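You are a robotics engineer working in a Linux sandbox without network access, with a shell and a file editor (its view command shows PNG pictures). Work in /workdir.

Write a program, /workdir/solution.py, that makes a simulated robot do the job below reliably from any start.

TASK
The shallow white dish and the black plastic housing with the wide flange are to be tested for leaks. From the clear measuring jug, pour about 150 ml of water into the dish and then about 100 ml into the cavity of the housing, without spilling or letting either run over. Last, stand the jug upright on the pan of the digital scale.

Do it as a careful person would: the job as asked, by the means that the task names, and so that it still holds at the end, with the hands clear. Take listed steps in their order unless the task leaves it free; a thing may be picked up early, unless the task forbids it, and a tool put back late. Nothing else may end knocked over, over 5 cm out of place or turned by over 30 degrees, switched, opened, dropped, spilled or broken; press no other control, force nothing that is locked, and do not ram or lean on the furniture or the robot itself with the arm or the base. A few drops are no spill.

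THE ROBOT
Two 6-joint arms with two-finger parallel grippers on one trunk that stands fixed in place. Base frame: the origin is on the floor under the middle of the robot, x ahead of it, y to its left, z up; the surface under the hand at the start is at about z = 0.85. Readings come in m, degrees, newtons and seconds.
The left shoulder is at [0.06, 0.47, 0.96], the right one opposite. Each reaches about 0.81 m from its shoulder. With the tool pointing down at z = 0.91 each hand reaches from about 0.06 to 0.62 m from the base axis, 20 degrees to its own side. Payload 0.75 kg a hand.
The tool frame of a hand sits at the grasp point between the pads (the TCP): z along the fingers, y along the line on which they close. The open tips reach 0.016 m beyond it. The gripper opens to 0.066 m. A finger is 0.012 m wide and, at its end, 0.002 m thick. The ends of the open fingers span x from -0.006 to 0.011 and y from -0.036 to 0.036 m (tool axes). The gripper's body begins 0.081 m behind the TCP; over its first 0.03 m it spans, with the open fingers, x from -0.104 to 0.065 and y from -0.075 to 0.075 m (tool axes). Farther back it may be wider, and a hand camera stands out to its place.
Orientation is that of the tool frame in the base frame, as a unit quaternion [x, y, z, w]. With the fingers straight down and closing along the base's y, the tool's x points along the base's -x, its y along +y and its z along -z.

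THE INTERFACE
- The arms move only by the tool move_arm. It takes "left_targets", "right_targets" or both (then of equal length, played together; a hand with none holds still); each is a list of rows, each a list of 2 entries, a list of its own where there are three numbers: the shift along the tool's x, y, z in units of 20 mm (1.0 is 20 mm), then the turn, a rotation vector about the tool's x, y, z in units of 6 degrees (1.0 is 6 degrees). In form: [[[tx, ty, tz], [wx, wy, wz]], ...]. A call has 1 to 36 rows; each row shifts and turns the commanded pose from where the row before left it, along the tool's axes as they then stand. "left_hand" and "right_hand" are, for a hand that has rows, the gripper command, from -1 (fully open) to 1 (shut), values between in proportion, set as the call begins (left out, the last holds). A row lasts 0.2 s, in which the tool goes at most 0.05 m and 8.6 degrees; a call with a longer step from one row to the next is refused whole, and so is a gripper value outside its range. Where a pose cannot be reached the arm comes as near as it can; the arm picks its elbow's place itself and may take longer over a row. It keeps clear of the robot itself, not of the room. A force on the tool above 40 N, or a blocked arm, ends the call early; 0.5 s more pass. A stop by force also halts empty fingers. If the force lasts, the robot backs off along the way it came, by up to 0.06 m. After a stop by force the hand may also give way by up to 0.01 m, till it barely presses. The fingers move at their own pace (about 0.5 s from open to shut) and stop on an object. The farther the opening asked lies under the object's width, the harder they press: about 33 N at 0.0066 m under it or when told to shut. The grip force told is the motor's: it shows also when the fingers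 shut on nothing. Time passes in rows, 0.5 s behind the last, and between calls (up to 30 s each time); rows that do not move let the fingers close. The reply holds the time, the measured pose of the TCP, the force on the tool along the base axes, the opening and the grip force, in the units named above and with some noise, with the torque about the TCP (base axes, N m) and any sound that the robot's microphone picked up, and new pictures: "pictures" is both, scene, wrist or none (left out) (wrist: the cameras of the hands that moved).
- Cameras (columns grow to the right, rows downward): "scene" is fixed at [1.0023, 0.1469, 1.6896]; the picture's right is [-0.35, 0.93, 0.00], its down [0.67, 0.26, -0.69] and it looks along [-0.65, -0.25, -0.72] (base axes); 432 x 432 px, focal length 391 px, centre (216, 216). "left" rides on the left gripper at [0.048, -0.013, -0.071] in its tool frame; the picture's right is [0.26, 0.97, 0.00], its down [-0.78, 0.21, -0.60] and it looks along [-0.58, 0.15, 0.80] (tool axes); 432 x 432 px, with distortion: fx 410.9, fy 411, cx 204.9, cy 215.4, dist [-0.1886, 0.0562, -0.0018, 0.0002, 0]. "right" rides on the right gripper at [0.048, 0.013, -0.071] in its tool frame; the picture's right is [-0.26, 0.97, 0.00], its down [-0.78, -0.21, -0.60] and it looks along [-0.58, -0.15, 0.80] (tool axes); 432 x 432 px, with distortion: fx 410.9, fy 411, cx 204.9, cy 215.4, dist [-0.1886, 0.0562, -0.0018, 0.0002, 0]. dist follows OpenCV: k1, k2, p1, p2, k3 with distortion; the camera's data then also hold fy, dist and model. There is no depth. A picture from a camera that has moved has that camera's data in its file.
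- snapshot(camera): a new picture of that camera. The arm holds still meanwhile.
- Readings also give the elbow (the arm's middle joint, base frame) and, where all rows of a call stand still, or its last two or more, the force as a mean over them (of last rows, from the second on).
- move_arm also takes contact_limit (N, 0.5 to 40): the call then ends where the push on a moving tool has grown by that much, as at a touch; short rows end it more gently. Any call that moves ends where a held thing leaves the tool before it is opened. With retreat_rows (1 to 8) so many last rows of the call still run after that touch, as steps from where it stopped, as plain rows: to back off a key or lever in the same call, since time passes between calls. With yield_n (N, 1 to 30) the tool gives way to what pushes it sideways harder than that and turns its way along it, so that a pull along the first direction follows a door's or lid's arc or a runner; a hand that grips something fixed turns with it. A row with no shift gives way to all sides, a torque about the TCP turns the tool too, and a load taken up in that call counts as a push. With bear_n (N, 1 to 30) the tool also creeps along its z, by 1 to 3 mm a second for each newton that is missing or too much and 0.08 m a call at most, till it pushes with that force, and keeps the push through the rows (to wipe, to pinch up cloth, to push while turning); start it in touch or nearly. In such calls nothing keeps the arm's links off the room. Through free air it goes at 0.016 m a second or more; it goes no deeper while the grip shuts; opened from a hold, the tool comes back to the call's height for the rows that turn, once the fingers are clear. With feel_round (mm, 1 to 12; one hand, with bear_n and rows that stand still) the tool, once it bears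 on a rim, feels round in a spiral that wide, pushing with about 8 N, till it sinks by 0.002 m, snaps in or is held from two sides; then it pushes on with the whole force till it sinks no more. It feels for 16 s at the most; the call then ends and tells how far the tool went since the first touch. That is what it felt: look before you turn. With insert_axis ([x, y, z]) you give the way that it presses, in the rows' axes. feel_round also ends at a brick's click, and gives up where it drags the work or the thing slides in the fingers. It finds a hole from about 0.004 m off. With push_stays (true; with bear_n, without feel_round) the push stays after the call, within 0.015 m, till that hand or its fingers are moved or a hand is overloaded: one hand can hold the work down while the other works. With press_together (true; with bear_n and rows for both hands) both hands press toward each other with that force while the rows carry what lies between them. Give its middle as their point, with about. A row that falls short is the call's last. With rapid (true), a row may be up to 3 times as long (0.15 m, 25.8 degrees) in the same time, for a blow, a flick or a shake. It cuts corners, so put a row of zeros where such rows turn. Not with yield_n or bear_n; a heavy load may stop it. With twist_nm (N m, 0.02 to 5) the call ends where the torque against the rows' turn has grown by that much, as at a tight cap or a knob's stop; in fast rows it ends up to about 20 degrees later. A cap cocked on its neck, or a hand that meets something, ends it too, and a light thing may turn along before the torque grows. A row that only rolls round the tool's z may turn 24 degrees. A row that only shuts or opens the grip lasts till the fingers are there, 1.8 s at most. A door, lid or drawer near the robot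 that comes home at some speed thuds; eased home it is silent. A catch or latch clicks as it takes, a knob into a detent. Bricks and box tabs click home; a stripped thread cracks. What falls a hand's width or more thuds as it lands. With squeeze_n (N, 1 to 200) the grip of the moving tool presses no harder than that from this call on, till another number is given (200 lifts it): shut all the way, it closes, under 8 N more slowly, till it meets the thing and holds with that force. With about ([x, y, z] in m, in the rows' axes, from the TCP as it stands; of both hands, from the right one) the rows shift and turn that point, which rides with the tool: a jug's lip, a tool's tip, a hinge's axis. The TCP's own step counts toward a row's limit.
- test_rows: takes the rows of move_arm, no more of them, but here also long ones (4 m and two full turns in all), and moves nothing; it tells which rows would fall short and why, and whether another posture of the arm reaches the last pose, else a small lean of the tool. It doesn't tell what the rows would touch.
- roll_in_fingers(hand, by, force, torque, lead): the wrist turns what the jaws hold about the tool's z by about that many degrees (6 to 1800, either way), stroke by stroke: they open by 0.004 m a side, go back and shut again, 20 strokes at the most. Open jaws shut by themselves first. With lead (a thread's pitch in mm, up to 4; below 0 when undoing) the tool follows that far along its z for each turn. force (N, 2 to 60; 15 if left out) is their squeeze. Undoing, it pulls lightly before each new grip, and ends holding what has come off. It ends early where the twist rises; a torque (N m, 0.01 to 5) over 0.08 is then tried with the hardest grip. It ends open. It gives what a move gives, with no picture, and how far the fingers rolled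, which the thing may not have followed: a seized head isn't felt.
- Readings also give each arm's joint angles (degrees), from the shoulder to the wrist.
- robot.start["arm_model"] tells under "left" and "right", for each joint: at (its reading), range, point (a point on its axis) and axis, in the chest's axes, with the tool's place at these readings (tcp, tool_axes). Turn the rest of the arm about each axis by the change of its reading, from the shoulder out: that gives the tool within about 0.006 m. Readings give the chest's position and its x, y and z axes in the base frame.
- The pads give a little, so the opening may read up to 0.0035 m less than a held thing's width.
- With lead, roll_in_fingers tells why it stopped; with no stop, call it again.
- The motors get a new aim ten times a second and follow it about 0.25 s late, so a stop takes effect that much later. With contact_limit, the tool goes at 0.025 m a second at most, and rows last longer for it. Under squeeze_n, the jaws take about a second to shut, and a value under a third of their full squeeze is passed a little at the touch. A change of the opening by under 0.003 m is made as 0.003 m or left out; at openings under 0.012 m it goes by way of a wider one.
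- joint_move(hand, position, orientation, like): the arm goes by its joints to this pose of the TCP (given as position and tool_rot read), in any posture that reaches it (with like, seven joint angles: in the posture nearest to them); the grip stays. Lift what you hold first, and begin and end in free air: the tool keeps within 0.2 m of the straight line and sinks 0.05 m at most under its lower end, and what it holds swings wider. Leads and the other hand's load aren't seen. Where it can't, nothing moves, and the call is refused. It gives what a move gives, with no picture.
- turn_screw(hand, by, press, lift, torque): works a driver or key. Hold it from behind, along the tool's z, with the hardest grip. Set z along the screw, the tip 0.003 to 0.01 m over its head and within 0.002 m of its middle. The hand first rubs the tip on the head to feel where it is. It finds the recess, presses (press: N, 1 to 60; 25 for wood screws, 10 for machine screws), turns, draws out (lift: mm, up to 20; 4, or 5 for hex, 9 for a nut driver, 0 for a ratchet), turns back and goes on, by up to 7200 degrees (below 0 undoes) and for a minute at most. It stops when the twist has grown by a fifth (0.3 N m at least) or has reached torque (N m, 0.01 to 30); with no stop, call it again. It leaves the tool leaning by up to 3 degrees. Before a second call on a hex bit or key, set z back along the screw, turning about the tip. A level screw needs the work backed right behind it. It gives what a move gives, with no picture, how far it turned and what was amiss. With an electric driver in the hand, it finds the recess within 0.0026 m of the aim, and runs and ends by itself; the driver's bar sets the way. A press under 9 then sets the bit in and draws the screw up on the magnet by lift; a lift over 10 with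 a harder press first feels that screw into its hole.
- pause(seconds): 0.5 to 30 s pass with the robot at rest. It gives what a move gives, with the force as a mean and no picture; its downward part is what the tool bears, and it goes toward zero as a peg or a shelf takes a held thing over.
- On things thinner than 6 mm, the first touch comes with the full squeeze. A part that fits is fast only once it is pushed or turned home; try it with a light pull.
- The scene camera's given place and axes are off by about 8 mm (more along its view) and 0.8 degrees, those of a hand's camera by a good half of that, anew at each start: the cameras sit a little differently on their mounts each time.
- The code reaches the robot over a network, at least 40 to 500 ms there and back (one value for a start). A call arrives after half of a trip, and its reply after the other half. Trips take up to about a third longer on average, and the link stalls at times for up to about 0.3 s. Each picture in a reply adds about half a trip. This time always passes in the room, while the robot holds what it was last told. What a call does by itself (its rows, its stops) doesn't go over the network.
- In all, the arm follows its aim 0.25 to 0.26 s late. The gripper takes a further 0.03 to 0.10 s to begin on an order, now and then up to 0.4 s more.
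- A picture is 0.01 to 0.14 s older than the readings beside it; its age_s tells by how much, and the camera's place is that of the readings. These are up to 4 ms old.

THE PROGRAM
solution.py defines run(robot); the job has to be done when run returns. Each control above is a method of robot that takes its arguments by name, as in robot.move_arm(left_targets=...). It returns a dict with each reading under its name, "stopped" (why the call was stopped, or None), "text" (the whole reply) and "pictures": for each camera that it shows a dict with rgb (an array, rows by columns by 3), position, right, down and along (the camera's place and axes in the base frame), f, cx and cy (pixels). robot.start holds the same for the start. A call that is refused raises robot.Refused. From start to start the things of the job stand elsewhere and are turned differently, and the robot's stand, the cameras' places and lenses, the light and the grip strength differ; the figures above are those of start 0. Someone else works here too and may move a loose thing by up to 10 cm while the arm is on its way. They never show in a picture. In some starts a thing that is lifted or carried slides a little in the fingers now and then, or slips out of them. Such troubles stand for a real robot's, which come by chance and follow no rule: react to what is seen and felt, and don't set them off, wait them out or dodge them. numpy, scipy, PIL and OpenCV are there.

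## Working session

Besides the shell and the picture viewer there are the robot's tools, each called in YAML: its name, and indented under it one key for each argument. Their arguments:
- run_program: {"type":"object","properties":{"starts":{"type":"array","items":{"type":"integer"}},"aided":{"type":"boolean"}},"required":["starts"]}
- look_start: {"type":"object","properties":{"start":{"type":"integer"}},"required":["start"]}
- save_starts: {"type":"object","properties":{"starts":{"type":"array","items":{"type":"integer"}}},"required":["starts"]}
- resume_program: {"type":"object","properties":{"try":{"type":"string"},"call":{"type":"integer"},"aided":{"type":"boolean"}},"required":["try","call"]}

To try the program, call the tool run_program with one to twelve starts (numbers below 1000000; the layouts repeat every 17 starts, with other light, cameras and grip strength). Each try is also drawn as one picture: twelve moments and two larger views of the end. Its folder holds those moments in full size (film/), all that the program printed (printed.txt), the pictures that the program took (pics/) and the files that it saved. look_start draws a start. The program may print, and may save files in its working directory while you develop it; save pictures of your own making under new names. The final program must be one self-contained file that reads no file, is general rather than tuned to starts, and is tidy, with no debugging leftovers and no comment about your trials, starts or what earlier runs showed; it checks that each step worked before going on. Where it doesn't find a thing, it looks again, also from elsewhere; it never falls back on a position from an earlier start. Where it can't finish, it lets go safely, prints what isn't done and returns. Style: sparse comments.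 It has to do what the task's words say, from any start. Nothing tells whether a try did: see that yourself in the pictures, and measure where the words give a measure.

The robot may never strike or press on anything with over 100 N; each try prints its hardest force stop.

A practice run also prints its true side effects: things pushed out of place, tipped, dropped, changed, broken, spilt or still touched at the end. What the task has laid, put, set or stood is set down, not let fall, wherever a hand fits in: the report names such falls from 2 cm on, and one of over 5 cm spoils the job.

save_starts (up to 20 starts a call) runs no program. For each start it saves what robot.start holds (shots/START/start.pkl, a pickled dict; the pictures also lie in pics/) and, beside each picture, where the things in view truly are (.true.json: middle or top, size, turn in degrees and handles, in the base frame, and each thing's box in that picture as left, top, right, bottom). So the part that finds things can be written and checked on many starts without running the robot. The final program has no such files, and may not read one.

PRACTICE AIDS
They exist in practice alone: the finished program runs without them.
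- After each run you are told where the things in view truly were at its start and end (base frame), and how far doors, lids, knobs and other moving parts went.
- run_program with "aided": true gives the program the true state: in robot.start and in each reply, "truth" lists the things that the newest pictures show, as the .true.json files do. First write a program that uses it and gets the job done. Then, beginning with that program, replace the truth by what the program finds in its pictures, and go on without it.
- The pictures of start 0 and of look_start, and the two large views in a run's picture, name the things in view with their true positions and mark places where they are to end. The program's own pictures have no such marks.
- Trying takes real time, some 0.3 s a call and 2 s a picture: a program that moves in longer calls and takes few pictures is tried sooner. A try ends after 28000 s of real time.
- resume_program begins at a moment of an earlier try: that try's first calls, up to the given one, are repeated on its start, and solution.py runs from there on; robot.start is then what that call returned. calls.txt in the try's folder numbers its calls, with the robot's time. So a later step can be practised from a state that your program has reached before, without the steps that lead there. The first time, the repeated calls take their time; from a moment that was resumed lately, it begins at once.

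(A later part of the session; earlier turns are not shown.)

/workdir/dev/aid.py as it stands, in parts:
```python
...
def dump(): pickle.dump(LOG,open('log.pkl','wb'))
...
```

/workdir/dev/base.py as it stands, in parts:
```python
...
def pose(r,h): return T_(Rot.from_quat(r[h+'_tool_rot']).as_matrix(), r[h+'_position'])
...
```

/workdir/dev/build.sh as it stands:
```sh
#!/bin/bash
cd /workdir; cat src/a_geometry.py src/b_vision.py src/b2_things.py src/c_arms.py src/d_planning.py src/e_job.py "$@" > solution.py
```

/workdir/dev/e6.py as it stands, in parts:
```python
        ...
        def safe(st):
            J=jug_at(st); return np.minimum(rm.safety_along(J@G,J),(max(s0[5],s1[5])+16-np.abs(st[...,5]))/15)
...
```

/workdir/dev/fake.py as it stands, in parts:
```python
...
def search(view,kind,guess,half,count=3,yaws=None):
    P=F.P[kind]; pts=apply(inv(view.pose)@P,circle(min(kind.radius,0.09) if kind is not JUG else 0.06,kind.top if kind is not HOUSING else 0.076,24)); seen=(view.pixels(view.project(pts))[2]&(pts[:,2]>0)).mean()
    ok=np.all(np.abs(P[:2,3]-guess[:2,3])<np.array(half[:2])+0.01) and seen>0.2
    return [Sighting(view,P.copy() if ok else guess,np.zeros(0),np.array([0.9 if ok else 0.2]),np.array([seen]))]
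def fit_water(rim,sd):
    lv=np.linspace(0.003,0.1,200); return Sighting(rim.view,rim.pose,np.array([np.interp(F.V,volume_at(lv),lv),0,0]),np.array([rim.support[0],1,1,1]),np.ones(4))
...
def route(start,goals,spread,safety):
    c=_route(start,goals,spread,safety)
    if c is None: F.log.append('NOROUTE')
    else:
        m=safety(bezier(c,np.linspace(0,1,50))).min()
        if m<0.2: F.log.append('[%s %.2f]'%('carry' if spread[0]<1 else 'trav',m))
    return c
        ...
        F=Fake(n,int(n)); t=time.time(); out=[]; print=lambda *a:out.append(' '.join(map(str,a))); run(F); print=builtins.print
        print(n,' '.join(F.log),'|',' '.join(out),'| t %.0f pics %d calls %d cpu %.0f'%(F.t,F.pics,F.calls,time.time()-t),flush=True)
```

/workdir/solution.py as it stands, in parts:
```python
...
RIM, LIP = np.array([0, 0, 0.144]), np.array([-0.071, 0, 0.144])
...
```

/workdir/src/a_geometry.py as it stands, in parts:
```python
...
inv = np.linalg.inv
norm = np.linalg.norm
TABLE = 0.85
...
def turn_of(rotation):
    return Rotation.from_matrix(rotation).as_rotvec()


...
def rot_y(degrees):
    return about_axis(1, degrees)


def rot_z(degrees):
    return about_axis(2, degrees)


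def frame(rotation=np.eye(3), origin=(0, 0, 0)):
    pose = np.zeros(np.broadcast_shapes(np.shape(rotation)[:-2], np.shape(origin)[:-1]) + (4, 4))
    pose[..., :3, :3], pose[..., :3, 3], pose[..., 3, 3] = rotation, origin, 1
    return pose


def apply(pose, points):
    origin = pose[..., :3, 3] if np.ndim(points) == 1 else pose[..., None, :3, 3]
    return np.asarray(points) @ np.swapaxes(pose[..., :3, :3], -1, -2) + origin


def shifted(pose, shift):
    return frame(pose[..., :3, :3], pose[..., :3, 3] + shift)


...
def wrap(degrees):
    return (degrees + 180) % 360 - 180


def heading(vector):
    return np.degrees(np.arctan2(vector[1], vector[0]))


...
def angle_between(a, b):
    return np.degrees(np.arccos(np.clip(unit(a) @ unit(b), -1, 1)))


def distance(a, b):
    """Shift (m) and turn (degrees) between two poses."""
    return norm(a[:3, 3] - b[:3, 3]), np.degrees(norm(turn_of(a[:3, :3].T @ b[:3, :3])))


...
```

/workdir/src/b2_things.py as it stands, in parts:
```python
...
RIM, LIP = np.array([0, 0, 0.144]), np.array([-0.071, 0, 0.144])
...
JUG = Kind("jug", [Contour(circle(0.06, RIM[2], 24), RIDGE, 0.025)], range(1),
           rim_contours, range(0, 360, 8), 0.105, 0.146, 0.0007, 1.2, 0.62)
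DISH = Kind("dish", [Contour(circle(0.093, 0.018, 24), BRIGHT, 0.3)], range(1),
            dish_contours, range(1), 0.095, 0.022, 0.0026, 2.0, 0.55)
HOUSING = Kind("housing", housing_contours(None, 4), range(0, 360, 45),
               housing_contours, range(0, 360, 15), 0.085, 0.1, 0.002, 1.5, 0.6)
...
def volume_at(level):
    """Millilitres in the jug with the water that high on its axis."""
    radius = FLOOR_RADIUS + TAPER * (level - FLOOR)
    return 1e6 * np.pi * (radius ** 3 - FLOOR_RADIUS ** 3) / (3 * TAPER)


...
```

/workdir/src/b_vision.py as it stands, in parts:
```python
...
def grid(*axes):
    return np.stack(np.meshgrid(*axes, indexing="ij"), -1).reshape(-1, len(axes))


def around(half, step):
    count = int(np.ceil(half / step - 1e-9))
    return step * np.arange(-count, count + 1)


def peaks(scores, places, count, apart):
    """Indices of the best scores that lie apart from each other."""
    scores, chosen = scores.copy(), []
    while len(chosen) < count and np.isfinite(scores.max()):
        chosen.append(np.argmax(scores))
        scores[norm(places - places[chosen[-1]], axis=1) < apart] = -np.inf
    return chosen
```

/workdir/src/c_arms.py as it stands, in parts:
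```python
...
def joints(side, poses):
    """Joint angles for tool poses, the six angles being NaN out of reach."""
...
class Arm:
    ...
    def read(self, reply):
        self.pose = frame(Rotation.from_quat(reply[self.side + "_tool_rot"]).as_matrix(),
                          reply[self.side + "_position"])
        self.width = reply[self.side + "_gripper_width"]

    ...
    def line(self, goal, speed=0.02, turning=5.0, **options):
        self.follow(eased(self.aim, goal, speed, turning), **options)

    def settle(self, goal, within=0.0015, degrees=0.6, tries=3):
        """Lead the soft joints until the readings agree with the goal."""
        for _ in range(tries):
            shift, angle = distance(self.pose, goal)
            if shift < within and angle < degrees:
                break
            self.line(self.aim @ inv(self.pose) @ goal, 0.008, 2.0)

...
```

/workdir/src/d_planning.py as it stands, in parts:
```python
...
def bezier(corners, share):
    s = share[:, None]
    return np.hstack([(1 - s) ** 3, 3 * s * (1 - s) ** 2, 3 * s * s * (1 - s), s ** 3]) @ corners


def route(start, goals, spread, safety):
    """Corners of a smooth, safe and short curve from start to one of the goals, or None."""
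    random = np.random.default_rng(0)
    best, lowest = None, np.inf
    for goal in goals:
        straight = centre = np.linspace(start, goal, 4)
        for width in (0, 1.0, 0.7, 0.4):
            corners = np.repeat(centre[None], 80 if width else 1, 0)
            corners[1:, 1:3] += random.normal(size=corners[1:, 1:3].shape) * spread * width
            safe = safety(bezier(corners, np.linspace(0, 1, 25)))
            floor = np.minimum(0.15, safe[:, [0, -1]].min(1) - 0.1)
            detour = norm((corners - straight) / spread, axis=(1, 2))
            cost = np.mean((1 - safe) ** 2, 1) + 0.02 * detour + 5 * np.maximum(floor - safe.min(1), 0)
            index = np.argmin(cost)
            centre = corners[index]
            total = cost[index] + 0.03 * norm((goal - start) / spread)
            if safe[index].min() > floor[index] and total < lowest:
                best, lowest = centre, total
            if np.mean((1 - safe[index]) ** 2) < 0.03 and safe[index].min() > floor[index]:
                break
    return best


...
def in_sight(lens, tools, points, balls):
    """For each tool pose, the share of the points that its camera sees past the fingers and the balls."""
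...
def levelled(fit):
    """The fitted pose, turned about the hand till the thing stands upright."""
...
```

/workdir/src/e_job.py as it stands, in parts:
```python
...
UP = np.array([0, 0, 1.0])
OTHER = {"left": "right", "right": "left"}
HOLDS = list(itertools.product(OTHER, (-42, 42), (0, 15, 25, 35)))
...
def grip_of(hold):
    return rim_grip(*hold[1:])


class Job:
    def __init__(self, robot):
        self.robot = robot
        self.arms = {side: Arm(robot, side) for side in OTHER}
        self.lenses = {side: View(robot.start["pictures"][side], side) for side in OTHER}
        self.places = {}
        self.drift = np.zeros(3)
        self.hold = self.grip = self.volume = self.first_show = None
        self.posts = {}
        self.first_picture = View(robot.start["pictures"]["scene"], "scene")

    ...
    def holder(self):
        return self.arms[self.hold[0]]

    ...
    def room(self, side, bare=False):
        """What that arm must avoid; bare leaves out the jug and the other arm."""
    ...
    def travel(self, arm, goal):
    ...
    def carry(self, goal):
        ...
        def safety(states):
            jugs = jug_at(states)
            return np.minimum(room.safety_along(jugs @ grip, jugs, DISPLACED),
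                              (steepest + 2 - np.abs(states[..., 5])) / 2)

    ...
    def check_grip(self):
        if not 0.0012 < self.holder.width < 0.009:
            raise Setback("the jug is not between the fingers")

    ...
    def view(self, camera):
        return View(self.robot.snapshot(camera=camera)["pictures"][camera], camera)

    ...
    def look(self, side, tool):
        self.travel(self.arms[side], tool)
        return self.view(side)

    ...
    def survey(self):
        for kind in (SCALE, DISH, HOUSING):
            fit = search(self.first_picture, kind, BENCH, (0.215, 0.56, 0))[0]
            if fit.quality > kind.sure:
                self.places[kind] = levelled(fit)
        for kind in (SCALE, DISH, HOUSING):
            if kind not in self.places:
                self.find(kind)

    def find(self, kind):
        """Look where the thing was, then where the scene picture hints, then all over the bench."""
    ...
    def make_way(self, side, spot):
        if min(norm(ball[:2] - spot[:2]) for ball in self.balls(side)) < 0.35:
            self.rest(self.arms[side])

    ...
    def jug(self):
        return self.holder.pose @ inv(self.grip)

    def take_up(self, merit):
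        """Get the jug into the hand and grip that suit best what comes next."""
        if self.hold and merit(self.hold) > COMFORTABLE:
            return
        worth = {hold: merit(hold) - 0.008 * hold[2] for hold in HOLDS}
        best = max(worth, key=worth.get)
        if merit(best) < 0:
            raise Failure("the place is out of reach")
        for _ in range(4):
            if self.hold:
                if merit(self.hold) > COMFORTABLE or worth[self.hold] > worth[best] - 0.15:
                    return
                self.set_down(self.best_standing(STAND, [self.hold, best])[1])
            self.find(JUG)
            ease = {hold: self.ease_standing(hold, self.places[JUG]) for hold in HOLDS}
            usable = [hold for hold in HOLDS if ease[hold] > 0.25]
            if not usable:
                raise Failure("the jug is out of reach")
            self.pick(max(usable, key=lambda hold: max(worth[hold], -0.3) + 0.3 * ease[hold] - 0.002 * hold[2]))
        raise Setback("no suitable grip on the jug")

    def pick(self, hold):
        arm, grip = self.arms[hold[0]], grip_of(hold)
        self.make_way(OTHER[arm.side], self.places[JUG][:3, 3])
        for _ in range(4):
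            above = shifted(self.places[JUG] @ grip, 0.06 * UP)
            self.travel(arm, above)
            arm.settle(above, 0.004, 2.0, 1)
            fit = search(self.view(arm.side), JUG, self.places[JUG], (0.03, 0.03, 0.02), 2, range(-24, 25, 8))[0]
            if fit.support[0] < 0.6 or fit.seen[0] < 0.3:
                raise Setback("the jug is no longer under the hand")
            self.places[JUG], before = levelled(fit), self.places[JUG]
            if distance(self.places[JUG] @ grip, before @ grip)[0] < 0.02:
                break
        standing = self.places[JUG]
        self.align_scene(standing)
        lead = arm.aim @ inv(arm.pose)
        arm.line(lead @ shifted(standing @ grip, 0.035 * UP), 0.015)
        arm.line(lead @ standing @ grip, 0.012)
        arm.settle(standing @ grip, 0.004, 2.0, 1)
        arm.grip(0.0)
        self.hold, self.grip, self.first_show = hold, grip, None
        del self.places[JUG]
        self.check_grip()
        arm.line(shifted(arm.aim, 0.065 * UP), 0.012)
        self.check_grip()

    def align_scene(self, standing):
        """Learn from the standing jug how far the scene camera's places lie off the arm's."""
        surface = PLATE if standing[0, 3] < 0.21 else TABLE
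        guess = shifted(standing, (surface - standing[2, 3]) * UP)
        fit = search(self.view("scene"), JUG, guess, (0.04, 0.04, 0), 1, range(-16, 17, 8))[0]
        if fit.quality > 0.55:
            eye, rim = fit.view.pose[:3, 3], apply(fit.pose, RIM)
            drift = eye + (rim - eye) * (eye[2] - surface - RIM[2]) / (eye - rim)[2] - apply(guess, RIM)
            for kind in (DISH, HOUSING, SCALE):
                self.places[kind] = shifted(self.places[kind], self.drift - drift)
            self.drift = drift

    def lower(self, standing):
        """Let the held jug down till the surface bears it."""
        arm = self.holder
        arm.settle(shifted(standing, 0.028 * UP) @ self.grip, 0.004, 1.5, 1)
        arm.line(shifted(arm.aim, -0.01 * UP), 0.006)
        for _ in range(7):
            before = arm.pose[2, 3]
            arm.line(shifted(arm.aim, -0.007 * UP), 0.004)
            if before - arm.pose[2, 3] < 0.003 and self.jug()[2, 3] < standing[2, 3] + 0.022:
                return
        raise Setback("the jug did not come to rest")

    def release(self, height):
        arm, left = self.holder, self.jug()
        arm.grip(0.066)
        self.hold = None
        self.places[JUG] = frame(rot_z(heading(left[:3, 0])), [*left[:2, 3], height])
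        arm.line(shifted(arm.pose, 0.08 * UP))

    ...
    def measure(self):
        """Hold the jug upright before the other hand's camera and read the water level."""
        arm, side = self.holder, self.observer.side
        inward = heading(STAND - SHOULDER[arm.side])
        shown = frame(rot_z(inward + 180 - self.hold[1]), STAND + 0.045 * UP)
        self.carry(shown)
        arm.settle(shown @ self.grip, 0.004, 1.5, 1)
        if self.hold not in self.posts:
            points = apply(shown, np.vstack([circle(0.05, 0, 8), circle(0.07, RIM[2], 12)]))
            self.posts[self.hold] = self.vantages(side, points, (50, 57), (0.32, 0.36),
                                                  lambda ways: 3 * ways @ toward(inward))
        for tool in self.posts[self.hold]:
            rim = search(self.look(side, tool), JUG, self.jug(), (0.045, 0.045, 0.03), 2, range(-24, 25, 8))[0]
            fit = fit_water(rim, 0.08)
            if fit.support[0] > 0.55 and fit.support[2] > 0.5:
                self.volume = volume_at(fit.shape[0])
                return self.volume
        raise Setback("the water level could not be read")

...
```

```bash
cd /workdir && python - <<'EOF'
p='/workdir/src/e_job.py'; s=open(p).read()
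s=s.replace('''        for kind in (SCALE, DISH, HOUSING):
            fit = search(self.first''','''        for kind in (JUG, SCALE, DISH, HOUSING):
            fit = search(self.first''')
s=s.replace('''        for kind in (SCALE, DISH, HOUSING):
            if kind not in self.places:
''','''        for kind in (JUG, SCALE, DISH, HOUSING):
            if kind not in self.places:
''')
s=s.replace("worth = {hold: merit(hold) - 0.008 * hold[2] for hold in HOLDS}","worth = {hold: min(merit(hold), 0.75) - 0.008 * hold[2] for hold in HOLDS}")
s=s.replace('''        for _ in range(4):
            if self.hold:
                if merit''','''        for _ in range(7):
            if self.hold:
                if merit''')
s=s.replace('''            self.find(JUG)
            ease =''','''            ease =''')
a=s.index("    def pick(self"); b=s.index("    def align_scene")
s=s[:a]+'''    def sight_jug(self, hold):
        """Look at the standing jug from close by, with the hand turned as it will grip."""
        side, known = hold[0], self.places[JUG]
        shifts = grid(around(0.14, 0.02), around(0.14, 0.02), (0.08, 0.1, 0.13))
        tools = shifted(known @ grip_of(hold), shifts)
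        scores = (in_sight(self.lenses[side], tools, apply(known, RIM_LINE[::3]), []) - norm(shifts, axis=1)
                  + 3 * np.minimum(self.room(side).safety(joints(side, tools)) - 0.4, 0))
        for tool in tools[peaks(scores, shifts, 2, 0.06)]:
            rim = search(self.look(side, tool), JUG, known, (0.07, 0.07, 0.025))[0]
            if rim.quality > JUG.sure:
                whole = fit_water(rim, 0.002)
                self.places[JUG] = levelled(whole if whole.support.min() > 0.4 else rim)
                return True
        return False

    def pick(self, hold):
        """Take the jug by its rim. Comes back empty-handed if the jug stands elsewhere than thought."""
        arm, grip = self.arms[hold[0]], grip_of(hold)
        self.make_way(OTHER[arm.side], self.places[JUG][:3, 3])
        for glance in range(2):
            thought = self.places[JUG]
            if not self.sight_jug(hold):
                return self.find(JUG)
            standing = self.places[JUG]
            shift, angle = distance(standing, thought)
            if shift > 0.05 or angle > 25:
                return
            above = shifted(standing @ grip, 0.05 * UP)
            self.travel(arm, above)
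            arm.settle(above, 0.004, 2.0, 1)
            if glance and shift < 0.01:
                break
            below = search(self.view(arm.side), JUG, standing, (0.01, 0.01, 0.01), 1, range(1))[0]
            if below.support[0] > 0.5 and norm(apply(below.pose, RIM) - apply(standing, RIM)) < 0.025:
                break
        else:
            return
        self.align_scene(standing)
        arm.line(arm.aim @ inv(arm.pose) @ standing @ grip, 0.012)
        arm.settle(standing @ grip, 0.004, 2.0, 1)
        arm.grip(0.0)
        self.hold, self.grip = hold, grip
        del self.places[JUG]
        self.check_grip()
        arm.line(shifted(arm.aim, 0.065 * UP), 0.012)
        self.check_grip()

'''+s[b:]
s=s.replace("self.hold = self.grip = self.volume = self.first_show = None","self.hold = self.grip = self.volume = None")
open(p,'w').write(s)
p='/workdir/src/d_planning.py'; s=open(p).read()
s=s.replace('''            safe = safety(bezier(corners, np.linspace(0, 1, 25)))
            floor = np.minimum(0.15, safe[:, [0, -1]].min(1) - 0.1)
''','''            safe = safety(bezier(corners, share))
            lack = np.minimum(safe[0, [0, -1]] - 0.25, 0)
            floor = 0.15 + np.minimum(lack[0] * (1 - share / 0.4), lack[1] * (1 - (1 - share) / 0.4)).clip(None, 0)
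''')
s=s.replace("5 * np.maximum(floor - safe.min(1), 0)","5 * np.maximum(floor - safe, 0).max(1)")
s=s.replace("safe[index].min() > floor[index]","np.all(safe[index] > floor)")
s=s.replace("    random = np.random.default_rng(0)\n","    random, share = np.random.default_rng(0), np.linspace(0, 1, 31)\n")
open(p,'w').write(s)
p='/workdir/dev/fake.py'; s=open(p).read()
s=s.replace("'|',' '.join(out),","'|',' '.join(dict.fromkeys(out)),")
s=s.replace("F.log.append('[%s %.2f]'%('carry' if spread[0]<1 else 'trav',m))","F.log.append('[%s %.2f@%d]'%('carry' if spread[0]<1 else 'trav',m,2*np.argmin(safety(bezier(c,np.linspace(0,1,50))))))")
open(p,'w').write(s)
EOF
cat > dev/dry.sh <<'EOF'
cd /workdir; (python dev/fake.py 0 1 2 3 4 5 6 7 8 > /tmp/o1 2>&1 & python dev/fake.py 9 10 11 12 13 14 15 16 > /tmp/o2 2>&1; wait); cat /tmp/o1 /tmp/o2
EOF
sh dev/dry.sh
```

```text
0 [trav 0.08@98] pick(r42/25) pour(c310 m0.79) p down [trav 0.10@98] pick(l42/0) pour(c190 m1.00) p down [trav 0.10@98] pick(r-42/0) down | dish: 147 ml housing: 97 ml Done. | t 268 pics 20 calls 100 cpu 2
1 [trav 0.10@98] pick(r42/0) pour(c290 m1.00) p down [trav 0.10@98] pick(l42/0) pour(c230 m0.67) p down [trav 0.10@98] pick(r-42/0) down | dish: 146 ml housing: 97 ml Done. | t 278 pics 20 calls 100 cpu 3
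2 [trav 0.10@98] pick(r-42/0) pour(c140 m0.68) p down [trav 0.10@98] pick(l42/0) pour(c230 m0.65) p down [trav 0.10@98] pick(r-42/0) down | dish: 147 ml housing: 97 ml Done. | t 267 pics 20 calls 99 cpu 3
3 [trav 0.10@98] pick(r42/0) [trav -0.01@0] pour(c290 m0.99) p down [trav 0.10@98] pick(l42/0) pour(c240 m0.59) p p down [trav 0.10@98] pick(r-42/0) down | dish: 144 ml housing: 99 ml Done. | t 323 pics 22 calls 110 cpu 3
4 [trav 0.09@98] pick(r42/15) pour(c300 m0.58) p down [trav 0.10@98] pick(l42/0) pour(c240 m0.60) p down [trav 0.10@98] pick(r-42/0) down | dish: 148 ml housing: 98 ml Done. | t 277 pics 20 calls 101 cpu 3
5 [trav 0.09@98] pick(r-42/15) pour(c110 m1.00) p down [trav 0.10@98] pick(l42/0) pour(c200 m0.98) p [carry 0.11@98] [trav 0.11@0] down | dish: 148 ml housing: 98 ml Done. | t 222 pics 17 calls 82 cpu 3
6 [trav 0.09@98] pick(r-42/15) pour(c130 m0.98) p down [trav 0.10@98] pick(l42/0) pour(c180 m1.00) p down [trav 0.10@98] pick(r-42/0) down | dish: 145 ml housing: 96 ml Done. | t 259 pics 20 calls 99 cpu 3
7 [trav 0.05@98] pick(r-42/35) pour(c110 m0.71) p down [trav 0.10@98] pick(l-42/0) pour(c50 m0.22) p down [trav 0.10@98] pick(r-42/0) down | dish: 147 ml housing: 98 ml Done. | t 278 pics 20 calls 102 cpu 3
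8 [trav 0.10@98] pick(r42/0) pour(c290 m1.00) p down [trav 0.10@98] pick(l42/0) pour(c190 m1.00) p down [trav 0.10@98] pick(r-42/0) down | dish: 149 ml housing: 99 ml Done. | t 267 pics 20 calls 99 cpu 3
9 [trav 0.08@98] pick(r-42/25) pour(c120 m0.81) p down [trav 0.10@98] pick(l42/0) pour(c200 m1.00) [carry -0.44@96] p [carry -0.56@96] down [trav 0.10@98] pick(r-42/0) down | dish: 148 ml housing: 98 ml Done. | t 266 pics 20 calls 101 cpu 3
10 [trav 0.05@98] pick(r42/35) [trav -0.92@0] pour(c320 m0.78) p down [trav 0.10@98] pick(l42/0) pour(c190 m1.00) p [carry -1.75@98] down [trav 0.10@98] pick(r-42/0) down | dish: 148 ml housing: 99 ml Done. | t 273 pics 20 calls 102 cpu 3
11 [trav 0.09@98] pick(r-42/15) [trav -1.29@0] pour(c100 m1.00) p down [trav 0.09@98] pick(l42/15) pour(c110 m0.47) [carry -0.20@98] p down [trav 0.10@98] pick(r-42/0) down | dish: 147 ml housing: 98 ml Done. | t 268 pics 20 calls 100 cpu 3
12 [trav 0.09@98] pick(r-42/15) pour(c130 m0.95) p down [trav 0.10@98] pick(l42/0) pour(c180 m0.91) [carry -0.51@98] p [carry -0.59@98] down | dish: 147 ml housing: 98 ml Done. | t 229 pics 17 calls 83 cpu 3
13 [trav 0.09@98] pick(r-42/15) pour(c120 m1.00) p down [trav 0.10@98] pick(l42/0) pour(c190 m1.00) [carry -1.09@98] p [carry -1.09@98] p [carry -2.55@98] down | dish: 144 ml housing: 99 ml Done. | t 279 pics 19 calls 95 cpu 4
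14 [trav 0.08@98] pick(r42/25) pour(c300 m0.18) p down [trav 0.10@98] pick(l42/0) pour(c190 m1.00) p down [trav 0.10@98] pick(r-42/0) down | dish: 146 ml housing: 97 ml Done. | t 276 pics 20 calls 101 cpu 3
15 [trav 0.05@98] pick(r42/35) pour(c320 m0.83) p down [trav 0.10@98] pick(l42/0) pour(c200 m0.99) [carry -0.11@96] p [carry -0.22@96] down | dish: 149 ml housing: 99 ml Done. | t 244 pics 17 calls 83 cpu 3
16 [trav 0.10@98] pick(r42/0) pour(c290 m0.78) p down [trav 0.09@98] pick(l42/15) pour(c110 m0.55) [carry -0.22@98] p down [trav 0.10@98] pick(r-42/0) down | dish: 148 ml housing: 98 ml Done. | t 273 pics 20 calls 100 cpu 3
```

```bash
cd /workdir && python - <<'EOF'
p='/workdir/src/e_job.py'; s=open(p).read()
s=s.replace("(0.08, 0.1, 0.13))","(0.09, 0.11, 0.14))").replace("above = shifted(standing @ grip, 0.05 * UP)","above = shifted(standing @ grip, 0.075 * UP)")
s=s.replace("arm.line(arm.aim @ inv(arm.pose) @ standing @ grip, 0.012)","arm.line(arm.aim @ inv(arm.pose) @ standing @ grip, 0.015)")
s=s.replace('''        self.carry(shown)
        arm.settle(shown''','''        if self.posts.get(self.hold):
            self.travel(self.observer, self.posts[self.hold][0])
        self.carry(shown)
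        arm.settle(shown''')
s=s.replace("arm.line(shifted(arm.pose, 0.08 * UP))","arm.line(shifted(arm.pose, 0.09 * UP))")
open(p,'w').write(s)
EOF
cat > dev/log.py <<'EOF'


# ---- dev logging
import pickle
np.set_printoptions(precision=1, suppress=True, linewidth=220)
DBG=open('dbg.txt','w'); EV=[]; ST=dict(n=0,t=0,truth=None,job=None,pic=None)
def dbg(*a): print('%3d %5.1f'%(ST['n'],ST['t']),*a,file=DBG,flush=True)
def tr(name):
    T=ST['truth']
    if not T: return None
    if isinstance(T,dict): T=T['things']
    T=[x for x in T if x['name']==name]; return T[0] if T else None
def true_jug():
    t=tr('measuring jug')
    if t is None: return None
    c=np.array(t['centre']); h=np.array(t['handles'][0])-c; yaw=t['yaw']; tilt=t['tilt']
    if tilt>15:
        fine=np.degrees(np.arcsin(h[2]/0.0804))-5.7
        if tilt>50: fine=np.degrees(np.arctan2(h[2],np.hypot(h[0],h[1])))-5.7
        R=rot_z(yaw)@rot_y(-tilt)
    else: R=rot_z(yaw)
    return frame(R,c+R@[-0.015,0,-0.072]),tilt
class Proxy:
    def __init__(s,r): s.r=r; s.start=r.start; s.Refused=r.Refused; ST['truth']=r.start.get('truth')
    def __getattr__(s,k):
        def f(**kw):
            r=getattr(s.r,k)(**kw); ST['n']+=1; ST['t']=r['time_s']; ST['truth']=r.get('truth',ST['truth']); j=ST['job']
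            EV.append(dict(n=ST['n'],call=k,t=r['time_s'],truth=ST['truth'],hold=j.hold,grip=j.grip,read={x:r[x] for x in r if x.startswith(('left','right'))},aim={h:a.aim.copy() for h,a in j.arms.items()}))
            if r.get('stopped'): dbg('STOPPED',r['stopped'],r['text'][-400:])
            snd=[l for l in r['text'].splitlines() if 'sound' in l.lower() or 'heard' in l.lower()]
            if snd: dbg('SOUND',snd)
            return r
        return f
_search=search
def search(view,kind,guess,half,count=3,yaws=None):
    F=_search(view,kind,guess,half,count,yaws); f=F[0]
    EV.append(dict(n=ST['n'],call='search',cam=view.camera,kind=kind.name,guess=guess,half=half,count=count,yaws=yaws,pose=f.pose,q=f.quality))
    dbg('   search',view.camera,kind.name,'q',[round(float(x.quality),2) for x in F],'seen %.2f'%f.seen[0],'off',(apply(f.pose,[0,0,kind.top])-apply(guess,[0,0,kind.top]))*1000,'rot',np.degrees(turn_of(guess[:3,:3].T@f.pose[:3,:3])))
    return F
_fit_water=fit_water
def fit_water(rim,sd):
    f=_fit_water(rim,sd); dbg('   water V %.1f'%volume_at(f.shape[0]),'slope',np.degrees(f.shape[1:3]),'sup',np.round(f.support*100)); return f
def status(j):
    if not j.hold: return ''
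    J=j.jug(); T=true_jug(); s='read tilt %.1f w %.4f'%(angle_between(J[:3,2],UP),j.holder.width)
    if T: s+=' | true tilt %d yawerr %.0f liperr %s footerr %s'%(T[1],wrap(heading(T[0][:3,0])-heading(J[:3,0])),(apply(T[0],LIP)-apply(J,LIP))*1000,(T[0][:3,3]-J[:3,3])*1000)
    return s
def hook(name,fmt):
    f=getattr(Job,name)
    def g(self,*a,**k):
        try: r=f(self,*a,**k)
        except Failure as e: dbg(name,'FAILED',e); raise
        dbg(name,fmt(self,a,r)); return r
    setattr(Job,name,g)
def err_place(j,kind,pose):
    t=tr({'dish':'weighing dish','housing':'plastic housing','scale':'digital scale','jug':'measuring jug'}[kind.name])
    if t is None: return ''
    return (pose[:2,3]-(np.array(t['centre'])+rot_z(t['yaw'])@{'jug':[-0.015,0,0],'housing':[0.010,-0.002,0]}.get(kind.name,[0,0,0]))[:2])*1000
hook('survey',lambda j,a,r:[(k.name,err_place(j,k,p)) for k,p in j.places.items()])
hook('find',lambda j,a,r:(a[0].name,err_place(j,a[0],j.places[a[0]])))
hook('sight_jug',lambda j,a,r:(r,err_place(j,JUG,j.places[JUG]),'z %.1f'%(1000*j.places[JUG][2,3])))
hook('align_scene',lambda j,a,r:(j.drift*1000,[(k.name,err_place(j,k,p)) for k,p in j.places.items()]))
hook('pick',lambda j,a,r:'%s %s'%(a[0],status(j)))
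hook('measure',lambda j,a,r:'V=%s %s'%(np.round(r,1),status(j)))
hook('sight_dish',lambda j,a,r:'%s %s'%(err_place(j,DISH,r),status(j)))
hook('sight_housing',lambda j,a,r:'%s z %.0f %s'%(err_place(j,HOUSING,r),1000*(r[2,3]-TABLE),status(j)))
hook('pour',lambda j,a,r:'course %d tilt %.1f'%(a[1],a[2]))
hook('lower',lambda j,a,r:'foot %.1f %s'%(1000*(j.jug()[2,3]-a[0][2,3]),status(j)))
hook('release',lambda j,a,r:err_place(j,JUG,j.places[JUG]))
hook('on_pan',lambda j,a,r:r)
_follow=Arm.follow
def follow(self,poses,**k):
    poses=list(poses); z0=self.pose[2,3]; dz=poses[-1][2,3]-self.aim[2,3]; _follow(self,poses,**k); j=ST['job']
    if j.hold and j.hold[0]==self.side:
        if len(poses)>15 and np.allclose(poses[-1],poses[-10]):
            T=true_jug(); v=''
            if T:
                K=min((DISH,HOUSING),key=lambda K:norm(j.places[K][:2,3]-T[0][:2,3])); d=np.r_[-err_place(j,K,T[0]@frame(origin=LIP)),0] if len(err_place(j,K,T[0])) else np.zeros(3)
                v='mouth ahead/left %s lipz %.0f'%((d@rot_z(heading(-T[0][:3,0])))[:2],1000*(apply(T[0],LIP)[2]-TABLE))
            dbg('  TOP',status(j),v,'q',joints(self.side,self.pose))
        elif -0.012<dz<-0.005 and len(poses)<5: dbg('   down %.1f of %.1f foot %.1f'%(1000*(z0-self.pose[2,3]),-1000*dz,1000*j.jug()[2,3]),(tr('measuring jug') or {}).get('foot_top_z',''))
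Arm.follow=follow
_init=Job.__init__
def init(self,robot): _init(self,robot); ST['job']=self
Job.__init__=init
_run=run
def run(robot):
    try: _run(Proxy(robot))
    finally: pickle.dump(EV,open('log.pkl','wb'))
EOF
sh dev/dry.sh | cut -c1-230; dev/build.sh dev/log.py
```

```text
0 pick(r42/25) pour(c310 m0.79) p down pick(l42/0) pour(c190 m1.00) p down pick(r-42/0) down | dish: 147 ml housing: 97 ml Done. | t 267 pics 20 calls 100 cpu 3
1 pick(r42/0) pour(c290 m1.00) p down pick(l42/0) pour(c230 m0.67) p down pick(r-42/0) down | dish: 146 ml housing: 97 ml Done. | t 276 pics 20 calls 100 cpu 3
2 pick(r-42/0) pour(c140 m0.68) p down pick(l42/0) pour(c230 m0.65) p down pick(r-42/0) down | dish: 147 ml housing: 97 ml Done. | t 267 pics 20 calls 99 cpu 3
3 pick(r42/0) [trav -0.01@0] pour(c290 m0.99) p down pick(l42/0) pour(c240 m0.59) p p down pick(r-42/0) down | dish: 144 ml housing: 99 ml Done. | t 321 pics 22 calls 110 cpu 3
4 pick(r42/15) pour(c300 m0.58) p down pick(l42/0) pour(c240 m0.60) p down pick(r-42/0) down | dish: 148 ml housing: 98 ml Done. | t 276 pics 20 calls 101 cpu 3
5 pick(r-42/15) pour(c110 m1.00) p down pick(l42/0) pour(c200 m0.98) p down | dish: 148 ml housing: 98 ml Done. | t 221 pics 17 calls 82 cpu 3
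6 pick(r-42/15) pour(c130 m0.98) p down pick(l42/0) pour(c180 m1.00) p down pick(r-42/0) down | dish: 145 ml housing: 96 ml Done. | t 259 pics 20 calls 99 cpu 3
7 pick(r-42/35) pour(c110 m0.71) p down pick(l-42/0) pour(c50 m0.22) p down pick(r-42/0) down | dish: 147 ml housing: 98 ml Done. | t 278 pics 20 calls 102 cpu 3
8 pick(r42/0) pour(c290 m1.00) p down pick(l42/0) pour(c190 m1.00) p down pick(r-42/0) down | dish: 149 ml housing: 99 ml Done. | t 266 pics 20 calls 99 cpu 3
9 pick(r-42/25) pour(c120 m0.81) p down pick(l42/0) pour(c200 m1.00) p down pick(r-42/0) down | dish: 148 ml housing: 98 ml Done. | t 254 pics 20 calls 99 cpu 3
10 pick(r42/35) [trav -0.92@0] pour(c320 m0.78) p down pick(l42/0) pour(c190 m1.00) p down pick(r-42/0) down | dish: 148 ml housing: 99 ml Done. | t 265 pics 20 calls 101 cpu 3
11 pick(r-42/15) [trav -1.29@0] pour(c100 m1.00) p down pick(l42/15) pour(c110 m0.47) p down pick(r-42/0) down | dish: 147 ml housing: 98 ml Done. | t 260 pics 20 calls 99 cpu 3
12 pick(r-42/15) pour(c130 m0.95) p down pick(l42/0) pour(c180 m0.91) p down | dish: 147 ml housing: 98 ml Done. | t 217 pics 17 calls 81 cpu 3
13 pick(r-42/15) pour(c120 m1.00) p down pick(l42/0) pour(c190 m1.00) p p down | dish: 144 ml housing: 99 ml Done. | t 261 pics 19 calls 92 cpu 3
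14 pick(r42/25) pour(c300 m0.18) p down pick(l42/0) pour(c190 m1.00) p down pick(r-42/0) down | dish: 146 ml housing: 97 ml Done. | t 275 pics 20 calls 101 cpu 3
15 pick(r42/35) pour(c320 m0.83) p down pick(l42/0) pour(c200 m0.99) p down | dish: 149 ml housing: 99 ml Done. | t 231 pics 17 calls 81 cpu 3
16 pick(r42/0) pour(c290 m0.78) p down pick(l42/15) pour(c110 m0.55) p down pick(r-42/0) down | dish: 148 ml housing: 98 ml Done. | t 266 pics 20 calls 99 cpu 3
```

run_program:
  starts: [5,12]
  aided: true

```text
start 5: the program crashed; ended at 10 s after 3 calls; force stops 0; side effects: none; picture: runs/008_start5/film.png
truly, at the start (base frame, m): measuring jug middle [0.364, -0.318, 0.922], turned -81.0 degrees; weighing dish middle [0.57, -0.125, 0.861], turned -17.0 degrees; plastic housing middle [0.37, 0.298, 0.9], turned -46.0 degrees; digital scale pan top [0.325, -0.029, 0.868], turned 0.0 degrees; digital scale tare button middle [0.38, -0.133, 0.869], slid to -0.0 (shut 0.0, open 0.002); digital scale middle [0.325, -0.047, 0.859], turned 0.0 degrees
truly, at the end (base frame, m): measuring jug middle [0.364, -0.318, 0.922], turned -81.0 degrees; weighing dish middle [0.57, -0.125, 0.861], turned -17.0 degrees; plastic housing middle [0.37, 0.298, 0.9], turned -46.0 degrees; digital scale pan top [0.325, -0.029, 0.868], turned 0.0 degrees; digital scale tare button middle [0.38, -0.133, 0.869], slid to -0.0 (shut 0.0, open 0.002); digital scale middle [0.325, -0.047, 0.859], turned 0.0 degrees; last chain link middle [0.774, -0.245, 0.861], turned to -0.0 degrees (shut -4.0, open 46.0); twelfth chain link middle [0.774, -0.215, 0.861], turned to -0.0 degrees (shut -4.0, open 46.0); eleventh chain link middle [0.774, -0.185,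 0.861], turned to -0.0 degrees (shut -4.0, open 46.0); first chain link middle [0.774, -0.065, 0.933], turned to 1.5 degrees (shut -4.0, open 46.0); ninth chain link middle [0.774, -0.125, 0.861], turned to 0.0 degrees (shut -4.0, open 46.0); second chain link middle [0.774, -0.035, 0.933], turned to -1.7 degrees (shut -4.0, open 46.0); eighth chain link middle [0.774, -0.095, 0.861], turned to 0.0 degrees (shut -4.0, open 46.0)
truly, parts that move: digital scale tare button slides from 0 (shut) to 2 (open) mm: -0 at the start, -0 to -0 on the way, -0 at the end; last chain link turns from -4 (shut) to 46 (open) degrees: -0 at the start, -0 to -0 on the way, -0 at the end; twelfth chain link turns from -4 (shut) to 46 (open) degrees: -0 at the start, -0 to -0 on the way, -0 at the end; eleventh chain link turns from -4 (shut) to 46 (open) degrees: -0 at the start, -0 to -0 on the way, -0 at the end; tenth chain link turns from -4 (shut) to 46 (open) degrees: 0 at the start, 0 to 0 on the way, 0 at the end; first chain link turns from -4 (shut) to 46 (open) degrees: 1.5 at the start, 1.5 to 1.5 on the way, 1.5 at the end; ninth chain link turns from -4 (shut) to 46 (open) degrees: 0 at the start, 0 to 0 on the way, 0 at the end; second chain link turns from -4 (shut) to 46 (open) degrees: -1.7 at the start, -1.7 to -1.7 on the way, -1.7 at the end
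Traceback (most recent call last):
  File "solution.py", line 1314, in run
    try: _run(Proxy(robot))
         ~~~~^^^^^^^^^^^^^^
  File "solution.py", line 1221, in run
    step()
    ~~~~^^
  File "solution.py", line 1216, in <lambda>
    ("pouring into the dish", lambda: job.fill(VESSELS[0])),
                                      ~~~~~~~~^^^^^^^^^^^^
  File "solution.py", line 1149, in fill
    self.take_up(lambda hold: self.pour_plan(vessel, hold)[0])
    ~~~~~~~~~~~~^^^^^^^^^^^^^^^^^^^^^^^^^^^^^^^^^^^^^^^^^^^^^^
  File "solution.py", line 953, in take_up
    self.pick(max(usable, key=lambda hold: max(worth[hold], -0.3) + 0.3 * ease[hold] - 0.002 * hold[2]))
    ~~~~~~~~~^^^^^^^^^^^^^^^^^^^^^^^^^^^^^^^^^^^^^^^^^^^^^^^^^^^^^^^^^^^^^^^^^^^^^^^^^^^^^^^^^^^^^^^^^^^
  File "solution.py", line 1277, in g
    try: r=f(self,*a,**k)
           ~^^^^^^^^^^^^^
  File "solution.py", line 977, in pick
    if not self.sight_jug(hold):
           ~~~~~~~~~~~~~~^^^^^^
  File "solution.py", line 1277, in g
    try: r=f(self,*a,**k)
           ~^^^^^^^^^^^^^
  File "solution.py", line 964, in sight_jug
    rim = search(self.look(side, tool), JUG, known, (0.07, 0.07, 0.025))[0]
                 ~~~~~~~~~^^^^^^^^^^^^
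  File "solution.py", line 859, in look
    return self.view(side)
           ~~~~~~~~~^^^^^^
  File "solution.py", line 837, in view
    return View(self.robot.snapshot(camera=camera)["pictures"][camera], camera)
                ~~~~~~~~~~~~~~~~~~~^^^^^^^^^^^^^^^
  File "solution.py", line 1253, in f
    r=getattr(s.r,k)(**kw); ST['n']+=1; ST['t']=r['time_s']; ST['truth']=r.get('truth',ST['truth']); j=ST['job']
                                                ~^^^^^^^^^^
KeyError: 'time_s'

start 12: the program crashed; ended at 6 s after 2 calls; force stops 0; side effects: none; picture: runs/008_start12/film.png
truly, at the start (base frame, m): measuring jug middle [0.43, -0.274, 0.922], turned -148.0 degrees; weighing dish middle [0.511, -0.027, 0.861], turned -90.0 degrees; plastic housing middle [0.397, 0.226, 0.9], turned 156.0 degrees; digital scale pan top [0.325, -0.014, 0.868], turned 0.0 degrees; digital scale tare button middle [0.38, -0.118, 0.869], slid to -0.0 (shut 0.0, open 0.002); digital scale middle [0.325, -0.032, 0.859], turned 0.0 degrees
truly, at the end (base frame, m): measuring jug middle [0.43, -0.274, 0.922], turned -148.0 degrees; weighing dish middle [0.511, -0.027, 0.861], turned -90.0 degrees; plastic housing middle [0.397, 0.226, 0.9], turned 156.0 degrees; digital scale pan top [0.325, -0.014, 0.868], turned 0.0 degrees; digital scale tare button middle [0.38, -0.118, 0.869], slid to -0.0 (shut 0.0, open 0.002); digital scale middle [0.325, -0.032, 0.859], turned 0.0 degrees; first chain link middle [0.774, -0.065, 0.933], turned to 1.5 degrees (shut -4.0, open 46.0); second chain link middle [0.774, -0.035, 0.933], turned to -1.7 degrees (shut -4.0, open 46.0); ninth chain link middle [0.774, -0.125, 0.861], turned to 0.0 degrees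 (shut -4.0, open 46.0); eighth chain link middle [0.774, -0.095, 0.861], turned to 0.0 degrees (shut -4.0, open 46.0); third chain link middle [0.774, -0.009, 0.923], turned to 44.4 degrees (shut -4.0, open 46.0); seventh chain link middle [0.774, -0.065, 0.861], turned to -0.0 degrees (shut -4.0, open 46.0); fourth chain link middle [0.774, 0.001, 0.897], turned to 45.6 degrees (shut -4.0, open 46.0); sixth chain link middle [0.774, -0.035, 0.861], turned to 44.5 degrees (shut -4.0, open 46.0)
truly, parts that move: digital scale tare button slides from 0 (shut) to 2 (open) mm: -0 at the start, -0 to -0 on the way, -0 at the end; first chain link turns from -4 (shut) to 46 (open) degrees: 1.5 at the start, 1.5 to 1.5 on the way, 1.5 at the end; second chain link turns from -4 (shut) to 46 (open) degrees: -1.7 at the start, -1.7 to -1.7 on the way, -1.7 at the end; eleventh chain link turns from -4 (shut) to 46 (open) degrees: -0 at the start, -0 to -0 on the way, -0 at the end; twelfth chain link turns from -4 (shut) to 46 (open) degrees: -0 at the start, -0 to -0 on the way, -0 at the end; tenth chain link turns from -4 (shut) to 46 (open) degrees: 0 at the start, 0 to 0 on the way, 0 at the end; last chain link turns from -4 (shut) to 46 (open) degrees: -0 at the start, -0 to -0 on the way, -0 at the end; ninth chain link turns from -4 (shut) to 46 (open) degrees: 0 at the start, 0 to 0 on the way, 0 at the end
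Traceback (most recent call last):
  File "solution.py", line 1314, in run
    try: _run(Proxy(robot))
         ~~~~^^^^^^^^^^^^^^
  File "solution.py", line 1221, in run
    step()
    ~~~~^^
  File "solution.py", line 1216, in <lambda>
    ("pouring into the dish", lambda: job.fill(VESSELS[0])),
                                      ~~~~~~~~^^^^^^^^^^^^
  File "solution.py", line 1149, in fill
    self.take_up(lambda hold: self.pour_plan(vessel, hold)[0])
    ~~~~~~~~~~~~^^^^^^^^^^^^^^^^^^^^^^^^^^^^^^^^^^^^^^^^^^^^^^
  File "solution.py", line 953, in take_up
    self.pick(max(usable, key=lambda hold: max(worth[hold], -0.3) + 0.3 * ease[hold] - 0.002 * hold[2]))
    ~~~~~~~~~^^^^^^^^^^^^^^^^^^^^^^^^^^^^^^^^^^^^^^^^^^^^^^^^^^^^^^^^^^^^^^^^^^^^^^^^^^^^^^^^^^^^^^^^^^^
  File "solution.py", line 1277, in g
    try: r=f(self,*a,**k)
           ~^^^^^^^^^^^^^
  File "solution.py", line 977, in pick
    if not self.sight_jug(hold):
           ~~~~~~~~~~~~~~^^^^^^
  File "solution.py", line 1277, in g
    try: r=f(self,*a,**k)
           ~^^^^^^^^^^^^^
  File "solution.py", line 964, in sight_jug
    rim = search(self.look(side, tool), JUG, known, (0.07, 0.07, 0.025))[0]
                 ~~~~~~~~~^^^^^^^^^^^^
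  File "solution.py", line 859, in look
    return self.view(side)
           ~~~~~~~~~^^^^^^
  File "solution.py", line 837, in view
    return View(self.robot.snapshot(camera=camera)["pictures"][camera], camera)
                ~~~~~~~~~~~~~~~~~~~^^^^^^^^^^^^^^^
  File "solution.py", line 1253, in f
    r=getattr(s.r,k)(**kw); ST['n']+=1; ST['t']=r['time_s']; ST['truth']=r.get('truth',ST['truth']); j=ST['job']
                                                ~^^^^^^^^^^
KeyError: 'time_s'
```

```bash
cd /workdir && sed -i "s/ST\['t'\]=r\['time_s'\]/ST['t']=r.get('time_s',ST['t'])/; s/t=r\['time_s'\]/t=ST['t']/; s/r\['text'\].splitlines/r.get('text','').splitlines/" dev/log.py && dev/build.sh dev/log.py && cat runs/008_start5/dbg.txt runs/008_start12/dbg.txt
```

```text
  0   0.0    search scene jug q [0.87, 0.43, 0.18] seen 1.00 off [-131.1 -243.9  -21.8] rot [  0.1  -0.2 -82.7]
  0   0.0    search scene scale q [1.0, 1.0, 0.42] seen 1.00 off [-159.    13.4  -18.7] rot [-0.1  0.1 -0.8]
  0   0.0    search scene dish q [0.97, 0.42, 0.32] seen 1.00 off [ 89.1 -66.1 -11.1] rot [-0.   0.2 -2.7]
  0   0.0    search scene housing q [0.94, 0.94, 0.94] seen 1.00 off [-91.1 341.2  -4.3] rot [ 0.   0.  -5.2]
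  0   0.0 survey [('jug', array([13.1,  4.2])), ('scale', array([19.1, -1.6])), ('dish', array([11.3, -1. ])), ('housing', array([ 22.2, -10.5]))]
  0   0.0    search scene jug q [0.81, 0.15, 0.15] seen 1.00 off [ -45.3 -212.4    5.3] rot [  -0.5   -0.1 -136.7]
  0   0.0    search scene scale q [0.98, 0.98, 0.98] seen 1.00 off [-161.7   19.5    4.7] rot [-0.1  0.3 -0. ]
  0   0.0    search scene dish q [0.95, 0.89, 0.43] seen 1.00 off [10.4 30.5 -6.1] rot [-0.2 -0.3 -3.4]
  0   0.0    search scene housing q [0.98, 0.98, 0.98] seen 1.00 off [-94.4 280.4   5.5] rot [  -0.1    0.1 -163.7]
  0   0.0 survey [('jug', array([-8.8, -7.4])), ('scale', array([-7.1, -7.2])), ('dish', array([-10.2,  -4.5])), ('housing', array([-3.9, -7.5]))]
```

run_program:
  starts: [5,12]
  aided: true

```text
start 5: the program ran to its end; ended at 376 s after 164 calls; force stops 1, the hardest at 40 N; side effects: jug is still touched; picture: runs/009_start5/film.png
truly, at the start (base frame, m): measuring jug middle [0.364, -0.318, 0.922], turned -81.0 degrees; weighing dish middle [0.57, -0.125, 0.861], turned -17.0 degrees; plastic housing middle [0.37, 0.298, 0.9], turned -46.0 degrees; digital scale pan top [0.325, -0.029, 0.868], turned 0.0 degrees; digital scale tare button middle [0.38, -0.133, 0.869], slid to -0.0 (shut 0.0, open 0.002); digital scale middle [0.325, -0.047, 0.859], turned 0.0 degrees
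truly, at the end (base frame, m): measuring jug middle [0.115, -0.005, 0.908], turned -150.0 degrees; weighing dish middle [0.57, -0.125, 0.861], turned -17.0 degrees; plastic housing middle [0.37, 0.298, 0.9], turned -46.0 degrees; digital scale pan top [0.325, -0.029, 0.868], turned 0.0 degrees; digital scale middle [0.325, -0.047, 0.859], turned 0.0 degrees; digital scale tare button middle [0.38, -0.133, 0.869], slid to -0.0 (shut 0.0, open 0.002)
truly, parts that move: digital scale tare button slides from 0 (shut) to 2 (open) mm: -0 at the start, -0 to -0 on the way, -0 at the end; last chain link turns from -4 (shut) to 46 (open) degrees: -0 at the start, -0 to -0 on the way, -0 at the end; twelfth chain link turns from -4 (shut) to 46 (open) degrees: -0 at the start, -0 to -0 on the way, -0 at the end; eleventh chain link turns from -4 (shut) to 46 (open) degrees: -0 at the start, -0 to -0 on the way, -0 at the end; tenth chain link turns from -4 (shut) to 46 (open) degrees: 0 at the start, 0 to 0 on the way, 0 at the end; first chain link turns from -4 (shut) to 46 (open) degrees: 1.5 at the start, 1.5 to 1.5 on the way, 1.5 at the end; ninth chain link turns from -4 (shut) to 46 (open) degrees: 0 at the start, 0 to 0 on the way, 0 at the end; second chain link turns from -4 (shut) to 46 (open) degrees: -1.7 at the start, -1.7 to -1.7 on the way, -1.7 at the end
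again: the water level could not be read
again: the water level could not be read
again: the water level could not be read
again: the water level could not be read
again: the water level could not be read
again: the water level could not be read
while letting go: the right arm was stopped (stopped in row 3 (right hand): the force on the tool passed its limit at 40 N (the readings are from after the stop); the commanded pose is now the measured one)
Not done (too many attempts): pouring into the dish, pouring into the housing, standing the jug on the scale

start 12: the program ran to its end; ended at 579 s after 224 calls; force stops 4, the hardest at 44 N; side effects: none; picture: runs/009_start12/film.png
truly, at the start (base frame, m): measuring jug middle [0.43, -0.274, 0.922], turned -148.0 degrees; weighing dish middle [0.511, -0.027, 0.861], turned -90.0 degrees; plastic housing middle [0.397, 0.226, 0.9], turned 156.0 degrees; digital scale pan top [0.325, -0.014, 0.868], turned 0.0 degrees; digital scale tare button middle [0.38, -0.118, 0.869], slid to -0.0 (shut 0.0, open 0.002); digital scale middle [0.325, -0.032, 0.859], turned 0.0 degrees
truly, at the end (base frame, m): measuring jug middle [0.329, -0.004, 0.94], turned 59.0 degrees; weighing dish middle [0.511, -0.027, 0.861], turned -90.0 degrees; plastic housing middle [0.397, 0.226, 0.9], turned 155.0 degrees; digital scale tare button middle [0.38, -0.118, 0.869], slid to -0.0 (shut 0.0, open 0.002)
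truly, parts that move: digital scale tare button slides from 0 (shut) to 2 (open) mm: -0 at the start, -0 to -0 on the way, -0 at the end; first chain link turns from -4 (shut) to 46 (open) degrees: 1.5 at the start, 1.5 to 1.5 on the way, 1.5 at the end; second chain link turns from -4 (shut) to 46 (open) degrees: -1.7 at the start, -1.7 to -1.7 on the way, -1.7 at the end; eleventh chain link turns from -4 (shut) to 46 (open) degrees: -0 at the start, -0 to -0 on the way, -0 at the end; twelfth chain link turns from -4 (shut) to 46 (open) degrees: -0 at the start, -0 to -0 on the way, -0 at the end; tenth chain link turns from -4 (shut) to 46 (open) degrees: 0 at the start, 0 to 0 on the way, 0 at the end; last chain link turns from -4 (shut) to 46 (open) degrees: -0 at the start, -0 to -0 on the way, -0 at the end; ninth chain link turns from -4 (shut) to 46 (open) degrees: 0 at the start, 0 to 0 on the way, 0 at the end
dish: 146 ml
again: the right arm was stopped (stopped in row 3 (right hand): the force on the tool passed its limit at 44 N (the readings are from after the stop); the commanded pose is now the measured one)
again: the right arm was stopped (stopped in row 3 (right hand): the force on the tool passed its limit at 42 N (the readings are from after the stop); the commanded pose is now the measured one)
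again: the right arm was stopped (stopped in row 3 (right hand): the force on the tool passed its limit at 43 N (the readings are from after the stop); the commanded pose is now the measured one)
again: the right arm was stopped (stopped in row 3 (right hand): the force on the tool passed its limit at 43 N (the readings are from after the stop); the commanded pose is now the measured one)
housing: 105 ml
Done.
```

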